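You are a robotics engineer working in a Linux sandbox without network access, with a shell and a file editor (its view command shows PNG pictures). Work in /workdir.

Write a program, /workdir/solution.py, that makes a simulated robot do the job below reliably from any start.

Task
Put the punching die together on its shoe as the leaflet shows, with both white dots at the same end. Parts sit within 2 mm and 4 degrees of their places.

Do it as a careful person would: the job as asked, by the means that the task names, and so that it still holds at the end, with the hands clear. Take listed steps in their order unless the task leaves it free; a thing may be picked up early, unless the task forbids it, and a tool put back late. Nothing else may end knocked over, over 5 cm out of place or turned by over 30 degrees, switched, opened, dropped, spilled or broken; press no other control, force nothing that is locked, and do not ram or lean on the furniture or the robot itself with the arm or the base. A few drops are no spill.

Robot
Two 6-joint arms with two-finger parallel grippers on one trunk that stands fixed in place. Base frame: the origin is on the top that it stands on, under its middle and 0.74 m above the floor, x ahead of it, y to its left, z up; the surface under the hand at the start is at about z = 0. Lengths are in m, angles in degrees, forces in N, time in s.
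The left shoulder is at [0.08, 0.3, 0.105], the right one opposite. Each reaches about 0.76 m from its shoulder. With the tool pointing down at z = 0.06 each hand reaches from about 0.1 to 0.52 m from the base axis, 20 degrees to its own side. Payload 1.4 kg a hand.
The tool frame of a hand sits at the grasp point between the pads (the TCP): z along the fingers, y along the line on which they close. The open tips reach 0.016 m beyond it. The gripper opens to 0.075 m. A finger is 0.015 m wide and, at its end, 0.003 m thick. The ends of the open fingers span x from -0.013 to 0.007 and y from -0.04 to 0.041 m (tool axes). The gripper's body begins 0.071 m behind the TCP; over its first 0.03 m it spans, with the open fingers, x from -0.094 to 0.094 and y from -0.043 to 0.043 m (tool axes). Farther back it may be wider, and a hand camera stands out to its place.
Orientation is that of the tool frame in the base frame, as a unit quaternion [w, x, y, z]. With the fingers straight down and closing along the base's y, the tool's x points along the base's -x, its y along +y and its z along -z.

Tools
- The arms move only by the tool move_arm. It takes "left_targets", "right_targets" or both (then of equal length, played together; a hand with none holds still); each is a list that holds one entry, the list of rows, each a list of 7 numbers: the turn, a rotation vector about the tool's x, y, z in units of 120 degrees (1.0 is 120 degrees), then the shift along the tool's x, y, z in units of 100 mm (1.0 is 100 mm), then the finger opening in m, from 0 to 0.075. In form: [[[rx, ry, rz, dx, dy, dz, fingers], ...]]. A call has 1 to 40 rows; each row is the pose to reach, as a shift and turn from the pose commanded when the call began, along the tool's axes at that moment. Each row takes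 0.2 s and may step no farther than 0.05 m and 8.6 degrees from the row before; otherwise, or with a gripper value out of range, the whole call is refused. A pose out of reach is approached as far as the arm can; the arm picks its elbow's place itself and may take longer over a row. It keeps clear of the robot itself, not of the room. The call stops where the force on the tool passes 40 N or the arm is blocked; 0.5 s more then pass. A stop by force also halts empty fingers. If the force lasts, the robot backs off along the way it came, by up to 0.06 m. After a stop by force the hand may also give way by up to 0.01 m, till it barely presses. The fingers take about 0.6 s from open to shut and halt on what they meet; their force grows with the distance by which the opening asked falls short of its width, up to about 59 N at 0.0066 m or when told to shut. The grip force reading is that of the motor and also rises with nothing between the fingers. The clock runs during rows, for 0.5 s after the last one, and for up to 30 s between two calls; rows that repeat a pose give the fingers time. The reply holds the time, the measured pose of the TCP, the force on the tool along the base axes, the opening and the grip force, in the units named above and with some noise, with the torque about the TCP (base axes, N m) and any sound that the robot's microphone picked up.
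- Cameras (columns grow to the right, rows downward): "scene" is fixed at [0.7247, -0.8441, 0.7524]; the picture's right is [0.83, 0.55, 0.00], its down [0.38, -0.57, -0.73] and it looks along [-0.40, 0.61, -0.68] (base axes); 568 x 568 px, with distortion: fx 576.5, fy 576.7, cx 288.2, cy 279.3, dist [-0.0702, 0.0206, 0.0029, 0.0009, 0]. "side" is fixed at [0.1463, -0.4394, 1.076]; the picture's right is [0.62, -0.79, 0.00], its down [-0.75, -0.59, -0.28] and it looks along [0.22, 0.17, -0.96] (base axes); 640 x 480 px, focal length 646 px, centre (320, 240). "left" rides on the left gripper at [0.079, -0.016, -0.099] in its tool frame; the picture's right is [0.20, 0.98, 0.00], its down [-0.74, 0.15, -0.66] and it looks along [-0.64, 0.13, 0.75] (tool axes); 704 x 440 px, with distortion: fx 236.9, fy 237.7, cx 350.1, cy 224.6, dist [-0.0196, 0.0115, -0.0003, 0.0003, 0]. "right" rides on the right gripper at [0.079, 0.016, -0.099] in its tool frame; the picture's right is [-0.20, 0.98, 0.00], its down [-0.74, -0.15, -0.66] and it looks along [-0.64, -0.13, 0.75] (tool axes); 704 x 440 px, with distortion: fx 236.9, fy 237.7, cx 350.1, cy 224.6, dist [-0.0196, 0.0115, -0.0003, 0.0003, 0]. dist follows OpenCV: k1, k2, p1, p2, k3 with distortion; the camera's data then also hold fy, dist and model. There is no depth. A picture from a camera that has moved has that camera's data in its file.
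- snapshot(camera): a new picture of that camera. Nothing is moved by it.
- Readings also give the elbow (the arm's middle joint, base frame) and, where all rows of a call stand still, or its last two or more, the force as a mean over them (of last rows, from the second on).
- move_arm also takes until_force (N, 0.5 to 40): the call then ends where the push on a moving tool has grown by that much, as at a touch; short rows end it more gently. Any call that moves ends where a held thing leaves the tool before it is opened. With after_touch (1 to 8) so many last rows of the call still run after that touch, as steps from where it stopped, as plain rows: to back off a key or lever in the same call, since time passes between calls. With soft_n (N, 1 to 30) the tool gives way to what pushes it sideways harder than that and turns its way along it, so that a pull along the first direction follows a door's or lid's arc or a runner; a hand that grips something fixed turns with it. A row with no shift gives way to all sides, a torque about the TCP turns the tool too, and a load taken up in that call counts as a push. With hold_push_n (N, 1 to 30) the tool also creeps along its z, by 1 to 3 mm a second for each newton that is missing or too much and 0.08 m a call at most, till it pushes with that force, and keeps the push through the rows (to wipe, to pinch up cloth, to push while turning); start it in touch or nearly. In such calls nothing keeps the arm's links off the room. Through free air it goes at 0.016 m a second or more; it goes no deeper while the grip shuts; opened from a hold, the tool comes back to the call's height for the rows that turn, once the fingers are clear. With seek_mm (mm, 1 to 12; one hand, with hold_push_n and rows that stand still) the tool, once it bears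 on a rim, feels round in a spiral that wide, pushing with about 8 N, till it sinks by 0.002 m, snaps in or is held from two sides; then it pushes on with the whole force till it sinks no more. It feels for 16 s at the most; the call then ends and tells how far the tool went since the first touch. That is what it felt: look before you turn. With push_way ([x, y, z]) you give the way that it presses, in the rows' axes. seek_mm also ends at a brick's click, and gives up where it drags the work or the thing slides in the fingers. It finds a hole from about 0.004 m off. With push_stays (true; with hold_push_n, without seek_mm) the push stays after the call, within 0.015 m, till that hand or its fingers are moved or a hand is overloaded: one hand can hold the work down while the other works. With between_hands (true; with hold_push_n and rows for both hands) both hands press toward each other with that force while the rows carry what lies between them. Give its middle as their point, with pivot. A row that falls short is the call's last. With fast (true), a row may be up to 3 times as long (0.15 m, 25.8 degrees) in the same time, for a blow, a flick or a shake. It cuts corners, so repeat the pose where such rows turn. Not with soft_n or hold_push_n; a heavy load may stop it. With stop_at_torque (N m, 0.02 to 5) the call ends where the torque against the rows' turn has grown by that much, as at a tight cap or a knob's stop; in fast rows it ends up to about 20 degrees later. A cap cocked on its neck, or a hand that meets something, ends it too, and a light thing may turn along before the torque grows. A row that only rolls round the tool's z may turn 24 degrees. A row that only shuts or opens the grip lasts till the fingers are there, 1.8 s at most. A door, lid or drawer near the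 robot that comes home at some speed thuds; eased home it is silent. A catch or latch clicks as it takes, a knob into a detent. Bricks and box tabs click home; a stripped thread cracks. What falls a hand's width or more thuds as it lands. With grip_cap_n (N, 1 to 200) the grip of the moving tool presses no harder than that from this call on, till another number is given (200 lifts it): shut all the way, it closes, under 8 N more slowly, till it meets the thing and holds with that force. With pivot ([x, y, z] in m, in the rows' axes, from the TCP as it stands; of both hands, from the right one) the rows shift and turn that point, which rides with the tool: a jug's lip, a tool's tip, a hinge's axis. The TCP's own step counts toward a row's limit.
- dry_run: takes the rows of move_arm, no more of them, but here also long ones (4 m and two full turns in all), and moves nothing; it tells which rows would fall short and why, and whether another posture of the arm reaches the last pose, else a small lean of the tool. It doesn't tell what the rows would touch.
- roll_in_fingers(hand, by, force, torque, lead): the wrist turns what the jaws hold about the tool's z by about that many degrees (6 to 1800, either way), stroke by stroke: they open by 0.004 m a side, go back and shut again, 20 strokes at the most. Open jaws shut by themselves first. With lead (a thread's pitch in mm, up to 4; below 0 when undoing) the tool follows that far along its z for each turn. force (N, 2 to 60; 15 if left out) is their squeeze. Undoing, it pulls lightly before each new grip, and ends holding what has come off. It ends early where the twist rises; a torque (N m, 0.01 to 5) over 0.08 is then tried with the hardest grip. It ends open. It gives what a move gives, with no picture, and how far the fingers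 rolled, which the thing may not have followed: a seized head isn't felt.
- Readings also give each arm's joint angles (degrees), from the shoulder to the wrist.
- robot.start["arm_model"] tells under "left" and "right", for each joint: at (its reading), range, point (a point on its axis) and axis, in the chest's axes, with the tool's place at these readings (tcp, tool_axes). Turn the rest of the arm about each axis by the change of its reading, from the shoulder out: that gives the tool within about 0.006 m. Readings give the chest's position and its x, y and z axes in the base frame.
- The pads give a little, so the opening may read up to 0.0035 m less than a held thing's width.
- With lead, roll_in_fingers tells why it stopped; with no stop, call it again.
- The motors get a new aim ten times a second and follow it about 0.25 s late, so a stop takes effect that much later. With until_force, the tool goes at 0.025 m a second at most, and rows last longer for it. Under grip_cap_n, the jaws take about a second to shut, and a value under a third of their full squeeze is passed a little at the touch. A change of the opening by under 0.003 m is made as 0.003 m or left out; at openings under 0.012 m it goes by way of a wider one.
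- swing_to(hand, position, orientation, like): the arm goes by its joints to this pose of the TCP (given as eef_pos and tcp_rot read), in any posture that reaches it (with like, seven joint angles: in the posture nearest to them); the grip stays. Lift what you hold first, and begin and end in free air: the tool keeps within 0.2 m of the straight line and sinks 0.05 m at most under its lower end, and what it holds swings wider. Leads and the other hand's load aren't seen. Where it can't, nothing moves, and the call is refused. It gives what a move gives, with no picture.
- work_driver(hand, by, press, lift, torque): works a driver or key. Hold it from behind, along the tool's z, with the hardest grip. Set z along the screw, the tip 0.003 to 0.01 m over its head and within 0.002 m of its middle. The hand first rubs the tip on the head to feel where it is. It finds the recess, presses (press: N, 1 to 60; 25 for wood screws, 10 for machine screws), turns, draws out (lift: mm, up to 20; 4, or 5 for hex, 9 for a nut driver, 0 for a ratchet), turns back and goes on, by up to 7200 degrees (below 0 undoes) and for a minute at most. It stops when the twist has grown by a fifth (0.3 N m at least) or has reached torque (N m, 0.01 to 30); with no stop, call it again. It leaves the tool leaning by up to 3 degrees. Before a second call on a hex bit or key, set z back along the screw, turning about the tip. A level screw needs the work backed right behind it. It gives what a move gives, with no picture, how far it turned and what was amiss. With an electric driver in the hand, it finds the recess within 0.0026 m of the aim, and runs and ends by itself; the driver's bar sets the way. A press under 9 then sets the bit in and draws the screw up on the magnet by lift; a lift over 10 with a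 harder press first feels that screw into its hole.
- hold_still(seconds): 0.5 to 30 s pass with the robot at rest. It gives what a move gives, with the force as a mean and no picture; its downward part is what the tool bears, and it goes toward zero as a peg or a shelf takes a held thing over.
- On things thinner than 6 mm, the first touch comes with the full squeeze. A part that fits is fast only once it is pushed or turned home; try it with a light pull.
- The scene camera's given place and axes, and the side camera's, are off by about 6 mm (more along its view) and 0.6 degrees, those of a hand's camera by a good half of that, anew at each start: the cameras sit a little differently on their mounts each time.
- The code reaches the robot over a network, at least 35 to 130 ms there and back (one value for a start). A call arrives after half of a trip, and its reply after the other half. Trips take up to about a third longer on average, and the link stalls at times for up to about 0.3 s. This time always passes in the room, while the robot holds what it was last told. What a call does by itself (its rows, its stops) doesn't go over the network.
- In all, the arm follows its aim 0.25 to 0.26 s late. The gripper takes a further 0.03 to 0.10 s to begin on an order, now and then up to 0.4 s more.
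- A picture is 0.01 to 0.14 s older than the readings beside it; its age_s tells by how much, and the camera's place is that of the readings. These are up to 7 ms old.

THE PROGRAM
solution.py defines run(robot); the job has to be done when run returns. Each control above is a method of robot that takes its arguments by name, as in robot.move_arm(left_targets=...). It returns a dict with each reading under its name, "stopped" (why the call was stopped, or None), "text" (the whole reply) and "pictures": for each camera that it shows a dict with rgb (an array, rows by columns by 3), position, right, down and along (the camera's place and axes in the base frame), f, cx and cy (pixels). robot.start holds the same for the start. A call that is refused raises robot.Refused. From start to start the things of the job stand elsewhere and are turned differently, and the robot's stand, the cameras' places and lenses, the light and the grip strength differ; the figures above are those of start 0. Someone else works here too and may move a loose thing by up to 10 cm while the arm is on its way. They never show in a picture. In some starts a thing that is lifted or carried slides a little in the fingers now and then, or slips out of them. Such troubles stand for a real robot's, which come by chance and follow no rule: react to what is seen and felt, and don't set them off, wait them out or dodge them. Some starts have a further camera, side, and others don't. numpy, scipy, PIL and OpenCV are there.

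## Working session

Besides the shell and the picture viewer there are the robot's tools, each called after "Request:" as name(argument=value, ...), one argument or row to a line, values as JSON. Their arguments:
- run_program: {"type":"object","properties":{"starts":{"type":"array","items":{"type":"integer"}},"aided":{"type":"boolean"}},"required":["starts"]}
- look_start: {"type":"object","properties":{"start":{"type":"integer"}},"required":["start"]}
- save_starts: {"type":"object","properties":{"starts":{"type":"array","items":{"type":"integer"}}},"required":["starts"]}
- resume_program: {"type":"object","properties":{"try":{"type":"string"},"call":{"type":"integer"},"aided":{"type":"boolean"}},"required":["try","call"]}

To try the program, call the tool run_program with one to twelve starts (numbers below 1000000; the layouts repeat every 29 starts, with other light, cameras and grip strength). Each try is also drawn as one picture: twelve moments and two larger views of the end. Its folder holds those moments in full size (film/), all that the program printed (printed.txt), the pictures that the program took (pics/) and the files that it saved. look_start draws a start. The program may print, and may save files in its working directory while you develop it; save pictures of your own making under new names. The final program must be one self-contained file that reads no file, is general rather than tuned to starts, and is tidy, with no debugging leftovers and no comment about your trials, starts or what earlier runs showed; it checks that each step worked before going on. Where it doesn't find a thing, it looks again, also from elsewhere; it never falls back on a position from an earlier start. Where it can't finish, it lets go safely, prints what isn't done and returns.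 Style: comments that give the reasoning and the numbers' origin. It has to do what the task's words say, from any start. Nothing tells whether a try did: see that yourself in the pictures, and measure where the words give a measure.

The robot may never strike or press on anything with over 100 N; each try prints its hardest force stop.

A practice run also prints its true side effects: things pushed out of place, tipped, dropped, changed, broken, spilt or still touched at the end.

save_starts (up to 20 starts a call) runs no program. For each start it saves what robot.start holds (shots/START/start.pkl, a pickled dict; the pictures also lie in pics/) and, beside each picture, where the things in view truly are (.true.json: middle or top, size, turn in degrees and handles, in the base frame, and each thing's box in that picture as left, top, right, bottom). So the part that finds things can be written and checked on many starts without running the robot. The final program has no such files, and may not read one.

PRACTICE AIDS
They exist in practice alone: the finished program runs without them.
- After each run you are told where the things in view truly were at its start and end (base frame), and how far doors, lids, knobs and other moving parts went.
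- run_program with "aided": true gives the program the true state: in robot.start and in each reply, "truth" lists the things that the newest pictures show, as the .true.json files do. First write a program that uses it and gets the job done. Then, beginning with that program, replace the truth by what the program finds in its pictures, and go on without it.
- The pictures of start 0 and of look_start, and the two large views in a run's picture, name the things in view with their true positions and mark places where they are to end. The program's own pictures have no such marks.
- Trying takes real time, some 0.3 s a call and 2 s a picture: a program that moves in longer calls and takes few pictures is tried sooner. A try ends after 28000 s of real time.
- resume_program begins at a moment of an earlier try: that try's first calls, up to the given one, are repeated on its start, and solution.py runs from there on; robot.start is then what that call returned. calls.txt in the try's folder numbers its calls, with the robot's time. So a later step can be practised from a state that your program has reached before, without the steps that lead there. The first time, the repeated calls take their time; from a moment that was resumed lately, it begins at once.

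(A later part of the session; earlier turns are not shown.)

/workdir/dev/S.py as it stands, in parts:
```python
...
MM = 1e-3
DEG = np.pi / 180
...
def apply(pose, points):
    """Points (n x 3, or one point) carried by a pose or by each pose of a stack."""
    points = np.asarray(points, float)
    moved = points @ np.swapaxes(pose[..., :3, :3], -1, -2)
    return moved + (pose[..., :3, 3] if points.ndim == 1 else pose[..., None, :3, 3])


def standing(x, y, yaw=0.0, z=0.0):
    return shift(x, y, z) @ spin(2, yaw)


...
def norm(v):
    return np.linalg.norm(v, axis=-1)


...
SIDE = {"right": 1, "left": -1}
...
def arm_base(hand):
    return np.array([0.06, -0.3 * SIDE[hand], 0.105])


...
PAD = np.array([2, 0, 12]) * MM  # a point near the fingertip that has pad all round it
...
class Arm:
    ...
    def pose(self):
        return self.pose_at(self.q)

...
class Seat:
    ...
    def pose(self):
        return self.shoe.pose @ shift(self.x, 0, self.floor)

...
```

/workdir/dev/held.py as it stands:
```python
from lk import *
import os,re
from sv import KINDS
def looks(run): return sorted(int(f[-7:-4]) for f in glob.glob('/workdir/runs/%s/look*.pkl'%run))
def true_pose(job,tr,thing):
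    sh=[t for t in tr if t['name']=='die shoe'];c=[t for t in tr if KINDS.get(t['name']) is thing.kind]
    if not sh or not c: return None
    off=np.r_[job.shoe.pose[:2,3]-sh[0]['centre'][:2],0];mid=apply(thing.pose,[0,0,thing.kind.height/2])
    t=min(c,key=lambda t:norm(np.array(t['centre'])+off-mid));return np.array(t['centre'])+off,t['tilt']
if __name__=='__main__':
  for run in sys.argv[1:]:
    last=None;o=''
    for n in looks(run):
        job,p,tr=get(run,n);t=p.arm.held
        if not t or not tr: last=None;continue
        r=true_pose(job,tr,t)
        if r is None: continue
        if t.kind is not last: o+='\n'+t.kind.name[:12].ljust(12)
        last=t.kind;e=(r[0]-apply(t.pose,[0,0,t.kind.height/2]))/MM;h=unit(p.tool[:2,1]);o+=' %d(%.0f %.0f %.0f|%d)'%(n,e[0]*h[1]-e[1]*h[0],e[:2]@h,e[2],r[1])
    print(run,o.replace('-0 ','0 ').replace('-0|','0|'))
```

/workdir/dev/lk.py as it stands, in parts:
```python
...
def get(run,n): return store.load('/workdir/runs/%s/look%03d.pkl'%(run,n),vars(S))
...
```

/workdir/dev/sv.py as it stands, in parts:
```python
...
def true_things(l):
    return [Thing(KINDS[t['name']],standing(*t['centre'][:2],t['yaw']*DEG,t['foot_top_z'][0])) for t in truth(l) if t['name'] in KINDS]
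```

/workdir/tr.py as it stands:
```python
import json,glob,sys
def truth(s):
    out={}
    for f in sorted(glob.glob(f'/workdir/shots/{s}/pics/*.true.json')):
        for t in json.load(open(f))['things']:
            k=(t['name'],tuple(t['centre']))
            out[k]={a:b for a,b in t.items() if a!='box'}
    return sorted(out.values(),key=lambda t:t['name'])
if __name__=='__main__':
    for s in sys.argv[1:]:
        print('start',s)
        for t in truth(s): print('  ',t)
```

View /workdir/v/a.png

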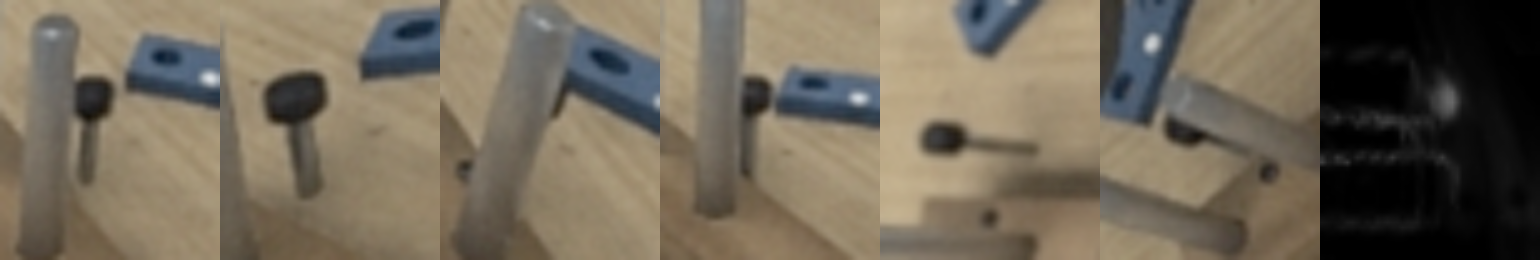

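```bash
cd /workdir && awk '$1>=82 && $1<=98' runs/023_start301/trace.txt | grep -v "fit best" | sed 's/doubt.*//' | cut -c1-170; cd dev; ls ../runs/023_start301 | grep look | tr '\n' ' ' | tail -c 170
```

```text
82  look grain 836 links 284 own [0.11 -0.10 0.11] [0.0 -0.6 0.5]
82   fit assembly shoe sup 0.79 n 222 x [0.0 -0.0 -0.0] [-0.2 0.1 0.3] 0.04 
82   note proud 1.1 lean 0.1 support 0.78
82 CHECKPOINT
82 PLAN relay drag large button [0.798 -0.262] right cost 10.4 pitch 64 roll 27 skew 0 [-90 0] turn 0
83  travel right [3 61 49 6 9 33] err [-0.7 0.4 2.4] bias [-0.1 0.1 -0.2 0.1 -0.1 -0.1]
84  look grain 147 links 0 own [0.00 0.00 0.00] [0.0 0.0 0.0]
84   fit loose large button sup 0.65 n 132 x [-0.0 -0.0 0.0] [1.6 -2.8 -1.4] -0.03 
85  down  z48.0 rtz [-0.5 0.5 0.5] turn [-0.1 0.1 0.2] eq [0.0 -0.2 0.2 0.0 -0.1 -0.2] Fz 2
86  glide z29.5 rtz [-0.4 -0.3 -0.1] turn [-0.1 0.2 0.1] eq [-0.0 0.0 -0.1 0.3 -0.1 -0.2] Fz 3
87  push  z25.2 rtz [-1.2 -0.1 -0.3] turn [-0.1 0.1 0.1] eq [-0.0 -0.5 0.9 -0.3 -0.1 -0.2] Fz 2
88  look grain 12 links 0 own [0.00 0.00 0.00] [0.0 0.0 0.0]
88   fit loose large button sup 0.76 n 120 x [-0.0 0.0 0.0] [-0.0 1.6 -1.7] 0.07 
89  push  z25.2 rtz [1.8 0.2 1.9] turn [0.0 -0.5 0.1] eq [-0.0 0.3 -0.6 -0.2 -0.1 -0.1] Fz 0
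90   note width 0.0 of 27.6
91  look grain 0 links 0 own [0.00 0.00 0.00] [0.0 0.0 0.0]
93  glide z57.7 rtz [2.0 -1.0 -1.7] turn [0.1 -0.2 -0.4] eq [-0.0 0.7 -0.8 -0.0 0.3 0.3] Fz -1
94  travel right [-5 48 40 70 -8 -22] err [-0.6 -0.0 1.3] bias [-0.1 -0.2 0.3 -0.2 -0.2 -0.0]
96  look grain 829 links 180 own [-0.05 -0.04 -0.15] [0.2 -0.0 -0.1]
97  travel right [11 48 38 71 11 21] err [-0.7 2.0 -0.4] bias [-0.1 -0.2 0.2 -0.2 -0.1 -0.1]
98  look grain 831 links 265 own [0.11 0.05 0.24] [0.4 -0.5 0.0]
98   note search large button [0.80 -0.26] 0.54U[800 -249 14] 0.34L[638 -371 28] 0.21L[608 -280 29] t 211
98 CHECKPOINT
98 PLAN relay drag large button [0.800 -0.249] right cost 10.7 pitch 64 roll 27 skew 0 [-90 -30] turn 0
l look051.pkl look054.pkl look056.pkl look082.pkl look084.pkl look088.pkl look091.pkl look096.pkl look098.pkl look100.pkl look104.pkl look107.pkl look112.pkl look114.pkl 
```

```bash
cd /workdir/dev && python3 lk.py 023_start301 84 88 91 100 104 107 plain; awk '$1>=99 && $1<=108' ../runs/023_start301/trace.txt | grep -v "fit best\|look" | sed 's/doubt.*//;s/eq \[.*//' | cut -c1-130
```

```text
99  travel right [6 63 46 8 16 36] err [-1.5 -1.2 -0.2] bias [-0.1 0.0 -0.3 -0.0 -0.1 -0.1]
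100   fit loose large button sup 0.67 n 135 x [-0.0 0.0 0.0] [0.4 -1.9 -1.1] -0.14 
101  down  z48.0 rtz [0.1 -0.6 -0.0] turn [-0.1 -0.0 -0.1] 
102  glide z29.5 rtz [1.5 -1.1 4.3] turn [0.1 -0.3 -0.1] 
103  push  z25.2 rtz [0.3 -0.7 -0.1] turn [-0.1 0.1 -0.1] 
104   fit loose large button sup 0.76 n 117 x [-0.0 0.0 -0.0] [-0.1 -0.2 -2.0] 0.06 
105  push  z25.2 rtz [1.9 2.2 -0.7] turn [0.4 -0.4 0.6] 
106   note width 6.8 of 27.6
```

View /workdir/v/a.png

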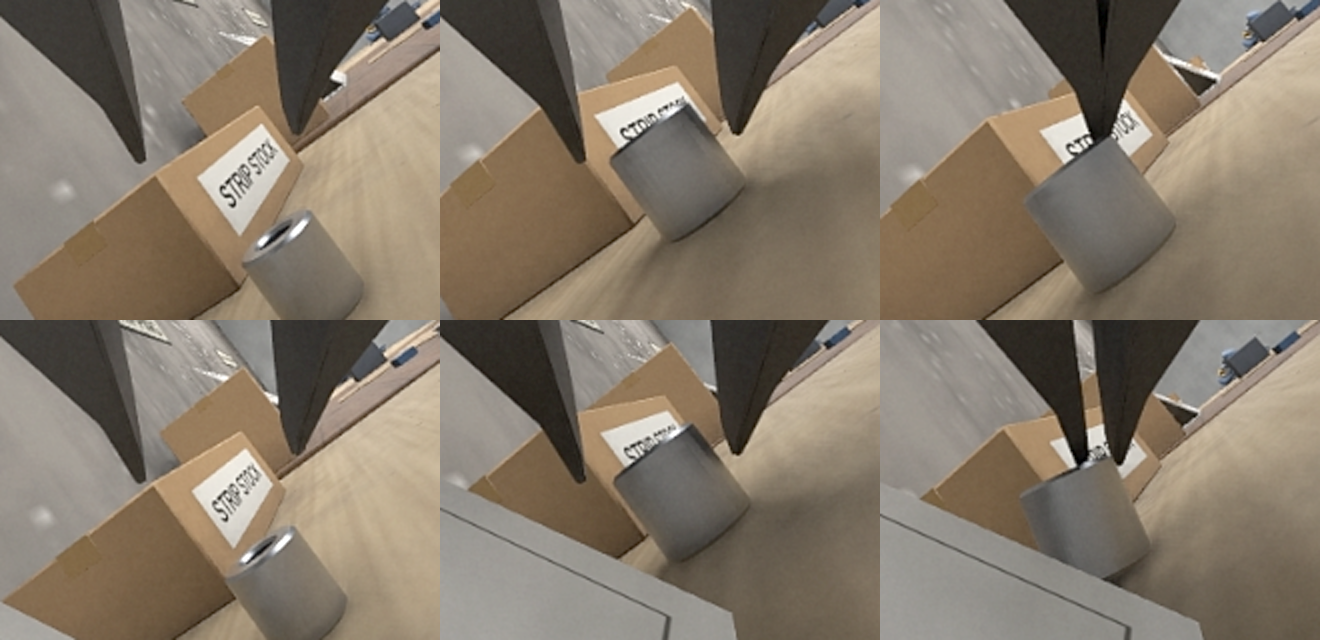

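```bash
cd /workdir
cd dev && cat > x3.py <<'E'
from sv import *
for l in range(29):
    o=[]
    for t in true_things(l):
        r=min(norm(t.pose[:2,3]-arm_base(h)[:2]) for h in SIDE)
        if r>.62: o.append('%s %.3f'%(t.kind.name,r))
    if o: print(l,', '.join(o))
E
python3 x3.py; cat p1.py
```

```text
2 top plate 0.688
9 large button 0.637, red spring 0.623
11 large button 0.733
12 yellow spring 0.627
13 stripper plate 0.639
14 stripper plate 0.622
15 collar 0.651
17 top plate 0.643
20 top plate 0.641
21 collar 0.677
22 collar 0.690
23 top plate 0.678
24 small button 0.670
25 large button 0.703
26 yellow spring 0.631
27 small button 0.647, yellow spring 0.684
28 collar 0.644
from sv import *
def bench_for(l):
    class R: start=pickle.load(open('/workdir/shots/0/start.pkl','rb'))
    arms=[Arm(R,h) for h in SIDE]
    for a in arms: a.q=FOLDED.copy();a.errors[:]=0
    B=Bench(arms);B.things=true_things(l)
    L=[t for t in truth(l) if t['name']=='leaflet'] or [dict(centre=[.598,.22],yaw=-93)]
    lp=standing(*L[0]['centre'][:2],L[0]['yaw']*DEG);B.fixed+=[Thing(EASEL,lp),Thing(WALL,lp@shift(0,.26))]
    pl=sorted([t.pose for t in B.things if t.kind is PILLAR],key=lambda T:T[:3,3]@T[:3,0]);B.things.append(Thing(RACK,pl[0]@shift(.085,0,-.004)))
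    class SW: low=np.array([-.1,-.75]);CELL=.002;shape=(500,750)
    B.sweep=SW;c=np.ones(SW.shape,np.uint8)
    for t in truth(l):
        if 'tin' in t['name'] or 'carton' in t['name']:
            pts=apply(standing(*t['centre'][:2],t['yaw']*DEG),np.array([[1,1,0],[1,-1,0],[-1,-1,0],[-1,1,0]])*t['size']/2)[:,:2];cv2.fillConvexPoly(c,((pts-SW.low)/.002).astype(np.int32)[:,::-1],0)
    B.to_clutter=cv2.distanceTransform(c,cv2.DIST_L2,3)*.002
    return B
if __name__=='__main__':
  for l in map(int,sys.argv[1:]) if sys.argv[1:] else range(29):
    B=bench_for(l);shoe=[t for t in B.things if t.kind is SHOE];done=[];o='';t0=time.time()
    if not shoe: print(l,'no shoe');continue
    for st in STEPS:
        seat=Seat(shoe[0],*st);c=[t for t in B.things if t.kind is st[0] and t not in done];nm=''.join(w[0] for w in st[0].name.split()).upper()
        if not c: o+=f' {nm}?';continue
        t=c[0];o+=' '+nm+':'
        for k in range(4):
            p=B.plan(t,seat)
            if not np.isfinite(p.cost):
                p=B.plan_drag(t)
                if np.isfinite(p.cost):
                    T=t.pose@p.taken;sk=np.arcsin(-p.taken[0,1]*np.sign(p.taken[1,1]))*(not t.kind.round);pad=apply(T,PAD);o+='drag(%s c%.1f pitch%.0f roll%.0f skew%.0f x%.0f mv%s %.0f)'%(p.arm.hand[0],p.cost,np.arccos(-T[2,2])/DEG,np.arcsin(T[2,1])/DEG,sk/DEG,apply(p.taken,PAD)[0]/MM,((p.moves[-1]@t.pose-t.pose)[:2,3]/MM).round(),untwist(p.moves[-1])[2]/DEG);t.pose=shift(-3*MM*UP)@p.moves[-1]@shift(pad)@spin(2,sk)@shift(-pad)@t.pose;continue
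            if not np.isfinite(p.cost): o+='FAIL(r%.3f)'%min(norm(t.pose[:2,3]-arm_base(h)[:2]) for h in SIDE);break
            o+=p.arm.hand[0]+'%d'%round(PITCHES[p.index[1]]/DEG)
            if p.spot is None: o+='+%d'%round(p.drop/MM) if p.drop else '';break
            t.pose=p.spot;o+='>'
        t.pose=seat.pose;done.append(t)
    print(l,'%.0fs'%(time.time()-t0),o,flush=True)
```

```bash
cd /workdir && cat dev/hs.py dev/hs2.py; grep -h "note slid" runs/02[01]*/trace.txt runs/019*/trace.txt | cut -c1-110 | head -24
```

```text
from lk import *
import held,collections
def dataset(runs,skip={'021_start294':128,'021_start291':169}):
    out=[]
    for run in runs:
        last=None
        for n in held.looks(run):
            if n>skip.get(run,1e9): break
            job,p,tr=get(run,n);t=p.arm.held
            if not t or not tr: last=None;continue
            r=held.true_pose(job,tr,t);first=last is not t.kind;last=t.kind
            if r is None or norm(r[0]-t.pose[:3,3]-[0,0,t.kind.height/2])>.02: continue
            out.append((run,n,first,job,p,tr,t))
    return out
def axes(p,t):
    mid=apply(t.pose,[0,0,t.kind.height/2]);y=p.tool[:3,1];los=mid-p.eye;los=unit(los-y*(los@y));return np.array([los,np.cross(y,los),y])
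if __name__=='__main__':
    R=collections.defaultdict(list)
    for run,n,first,job,p,tr,t in dataset(['021_start29%d'%i for i in (1,2,3,4)]):
        try: job.measure_assembly(p,12)
        except Trouble: continue
        c,_=held.true_pose(job,tr,t);A=axes(p,t);tool=p.tool
        anchor=standing(*apply(tool,PAD)[:2],np.arctan2(-tool[0,1],tool[1,1]),apply(tool,PAD)[2])
        f=Fit([t],[p],[.3*DEG,.5*DEG,0 if t.kind.round else .7*DEG,3*MM,.2*MM,3*MM],job.bench.things,anchor,reaches=(4,2.5,1.5))
        mid=[0,0,t.kind.height/2]
        R[t.kind.name].append(np.r_[A@(apply(t.pose,mid)-c)/MM,A@(apply(f.move@t.pose,mid)-c)/MM,f.support,f.doubt[3]/MM,f.x[6],first])
    for k,v in R.items():
        v=np.array(v);ok=abs(v[:,:3]).max(1)<3.5;v=v[ok];f=v[:,-1]>0
        print(k[:12].ljust(12),len(v),'grasp',v[f,:3].mean(0).round(1),v[f,:3].std(0).round(1),'fit',v[:,3:6].mean(0).round(1),v[:,3:6].std(0).round(1),v[:,6:9].mean(0).round(2))
from hs import *
import time
rng=np.random.default_rng(int(sys.argv[1]) if len(sys.argv)>1 else 0)
R=collections.defaultdict(list);G=collections.defaultdict(list)
def tr_(w,*a):
    global TR
    if w=='inhand': TR=a[2]
S.trace=tr_
t0=time.time();cnt=0
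for run,n,first,job,p,tr,t in dataset(['021_start29%d'%i for i in (1,2,3,4)])[::int(os.environ.get('SKIP',2))] if (os:=__import__('os')) else 0:
    tool=p.tool;anchor=standing(*apply(tool,PAD)[:2],np.arctan2(-tool[0,1],tool[1,1]),apply(tool,PAD)[2])
    p0=t.pose.copy();job.measure_held(p);ref=t.pose.copy();ev=[x[2].evidence for x in TR];G[t.kind.name].append((ev[1]-ev[0],ev[2]-max(ev[:2])))
    if max(TR,key=lambda x:x[0]) is not TR[0]: print('moved',run[-3:],n,t.kind.name,(untwist(inverse(anchor)@ref@inverse(p0)@anchor)/np.repeat([DEG,MM],3)).round(1),np.round(ev))
    for mode in (0,1):
        a=rng.uniform(0,2*np.pi);r=rng.uniform(2,8)*MM;sw=mode*rng.choice([-1,1])*rng.uniform(3,10)*DEG
        t.pose=anchor@shift(r*np.cos(a),0,r*np.sin(a))@spin(1,sw)@inverse(anchor)@ref
        job.measure_held(p);cnt+=1
        R[t.kind.name,mode].append((norm((t.pose-ref)[:2,3])/MM,norm(untwist(inverse(ref)@t.pose)[:2])/DEG))
print('s each',(time.time()-t0)/cnt/1.5)
for k in G:
    a,b=np.array(R[k,0]),np.array(R[k,1]);g=np.array(G[k])
    print(k[:12].ljust(12),len(g),'false gain',g.max(0).round(0),'slide med/max',np.median(a,0).round(1),a.max(0).round(1),'bad',(a[:,0]>1.5).sum(),'| swing',np.median(b,0).round(1),b.max(0).round(1),'bad',(b[:,0]>1.5).sum())
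98   note slid [ 0.23  0.8   0.   -3.59  0.51  2.76] 0.4090370010808638 0.6845622308452215
168   note slid [0.87 5.82 0.07 0.52 0.43 6.37] 0.4605254384061758 0.6222128384733481
170   note slid [ 0.89  3.04  0.02 -1.91  0.16  3.97] 0.4821724351140694 0.5997400821692925
175   note slid [-1.98 14.99 -0.21 -4.03  0.12  1.33] 0.14300942700137279 0.601211081101482
177   note slid [-0.18  9.83 -0.02 -1.74  0.37 -1.31] 0.45514382237388856 0.678783527138091
183   note slid [-0.83 14.42 -0.07 -8.69 -0.13 -7.32] 0.12841983674892274 0.5240353603517846
363   note slid [-0.18  0.37 -0.04 -0.15  0.17 -1.37] 0.47859876761126074 0.7078088157168214
272   note slid [ 0.   -3.09 -0.    0.17  0.02 -0.17] 0.4371015260085303 0.808964240848374
318   note slid [ 0.04 -2.91  0.    0.11  0.1   0.61] 0.6032388501643016 0.7161809121891832
431   note slid [ 0.03 -1.75  0.    0.99  0.13 -1.65] 0.6332853524509492 0.8645879774219694
128   note slid [ -0.93 -11.87   0.1   -0.64   0.02   2.8 ] 0.433340620486441 0.5223069594242382
```

```bash
cd /workdir/dev && cat > x3.py <<'E'
from lk import *
import held
for run in ['021_start29%d'%i for i in (1,2,3,4)]:
    last=None
    for n in held.looks(run):
        job,p,tr=get(run,n);t=p.arm.held
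        if not t or not tr: last=None;continue
        r=held.true_pose(job,tr,t)
        if r is None: continue
        tool=p.tool;A=standing(*apply(tool,PAD)[:2],np.arctan2(-tool[0,1],tool[1,1]),apply(tool,PAD)[2])
        c=apply(inverse(A),r[0])
        if last is None: last=apply(inverse(A),tool@inverse(job.carry.left)@np.r_[0,0,t.kind.height/2,1] if 0 else apply(tool@p.arm.in_hand,[0,0,t.kind.height/2]));pitch=np.arccos(-tool[2,2])/DEG
        if norm(c-last)>.003 and norm(c-last)<.06: print(run[-3:],n,t.kind.name,'pitch %.0f'%pitch,((c-last)/MM).round(1),'tilt',r[1])
        last=c
E
python3 x3.py 2>&1 | head -30
```

```text
291 98 large button pitch 32 [-5.3  1.3  3.1] tilt 1
291 168 pillar pitch 10 [-6.4  1.6 -0.7] tilt 0
291 170 pillar pitch 10 [ 3.3 -1.   0.1] tilt 6
291 175 pillar pitch 10 [-13.8  -0.5   4.3] tilt 11
291 183 pillar pitch 10 [-13.5  -0.6   3.7] tilt 27
```

```bash
cd /workdir/dev && cat > x3.py <<'E'
import numpy as np,cv2
from numpy.linalg import norm
o=np.moveaxis(np.indices((55,55)),0,-1)*.15-4.05
def sim(ss,fac,blur,tail,es,cap,rng):
    e=rng.normal(0,[es,.4]);b=np.exp(-.5*((o[...,0]/ss)**2+(o[...,1]/.5)**2))+tail*np.exp(-.5*((o[...,0]/2.5)**2+(o[...,1]/1.2)**2))
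    for k in range(12):
        a=o.reshape(-1,2)[cv2.GaussianBlur(b,(0,0),blur,borderType=cv2.BORDER_CONSTANT).argmax()];t=a+rng.normal(0,[.55,.45])
        if norm(t-e)<cap: return k+1
        b*=1-fac*np.exp(-(norm(o-t-rng.normal(0,.25,2),axis=-1)/1.)**4)
    return 20
for P in [(.8,.8,6,.003),(.8,.95,4,.03),(.8,.95,4,.15),(1.2,.95,4,.1),(1.2,.9,5,.1),(1,.97,3,.1)]:
    out=[]
    for es,cap in((.6,.65),(.6,1.1),(1.2,1.1),(2,1.1)):
        rng=np.random.default_rng(0);r=np.array([sim(*P,es,cap,rng) for _ in range(300)]);out.append('%.2f/%.2f'%(r.mean(),(r>12).mean()))
    print(P,out)
E
python3 x3.py
```

```text
(0.8, 0.8, 6, 0.003) ['3.47/0.03', '1.49/0.00', '3.45/0.06', '6.54/0.20']
(0.8, 0.95, 4, 0.03) ['4.44/0.10', '1.46/0.00', '2.69/0.00', '5.68/0.13']
(0.8, 0.95, 4, 0.15) ['4.68/0.13', '1.46/0.00', '2.37/0.00', '4.75/0.08']
(1.2, 0.95, 4, 0.1) ['5.91/0.16', '1.47/0.00', '2.23/0.01', '4.81/0.09']
(1.2, 0.9, 5, 0.1) ['4.65/0.10', '1.47/0.00', '2.25/0.01', '4.92/0.10']
(1, 0.97, 3, 0.1) ['5.16/0.15', '1.46/0.00', '2.38/0.00', '4.64/0.08']
```

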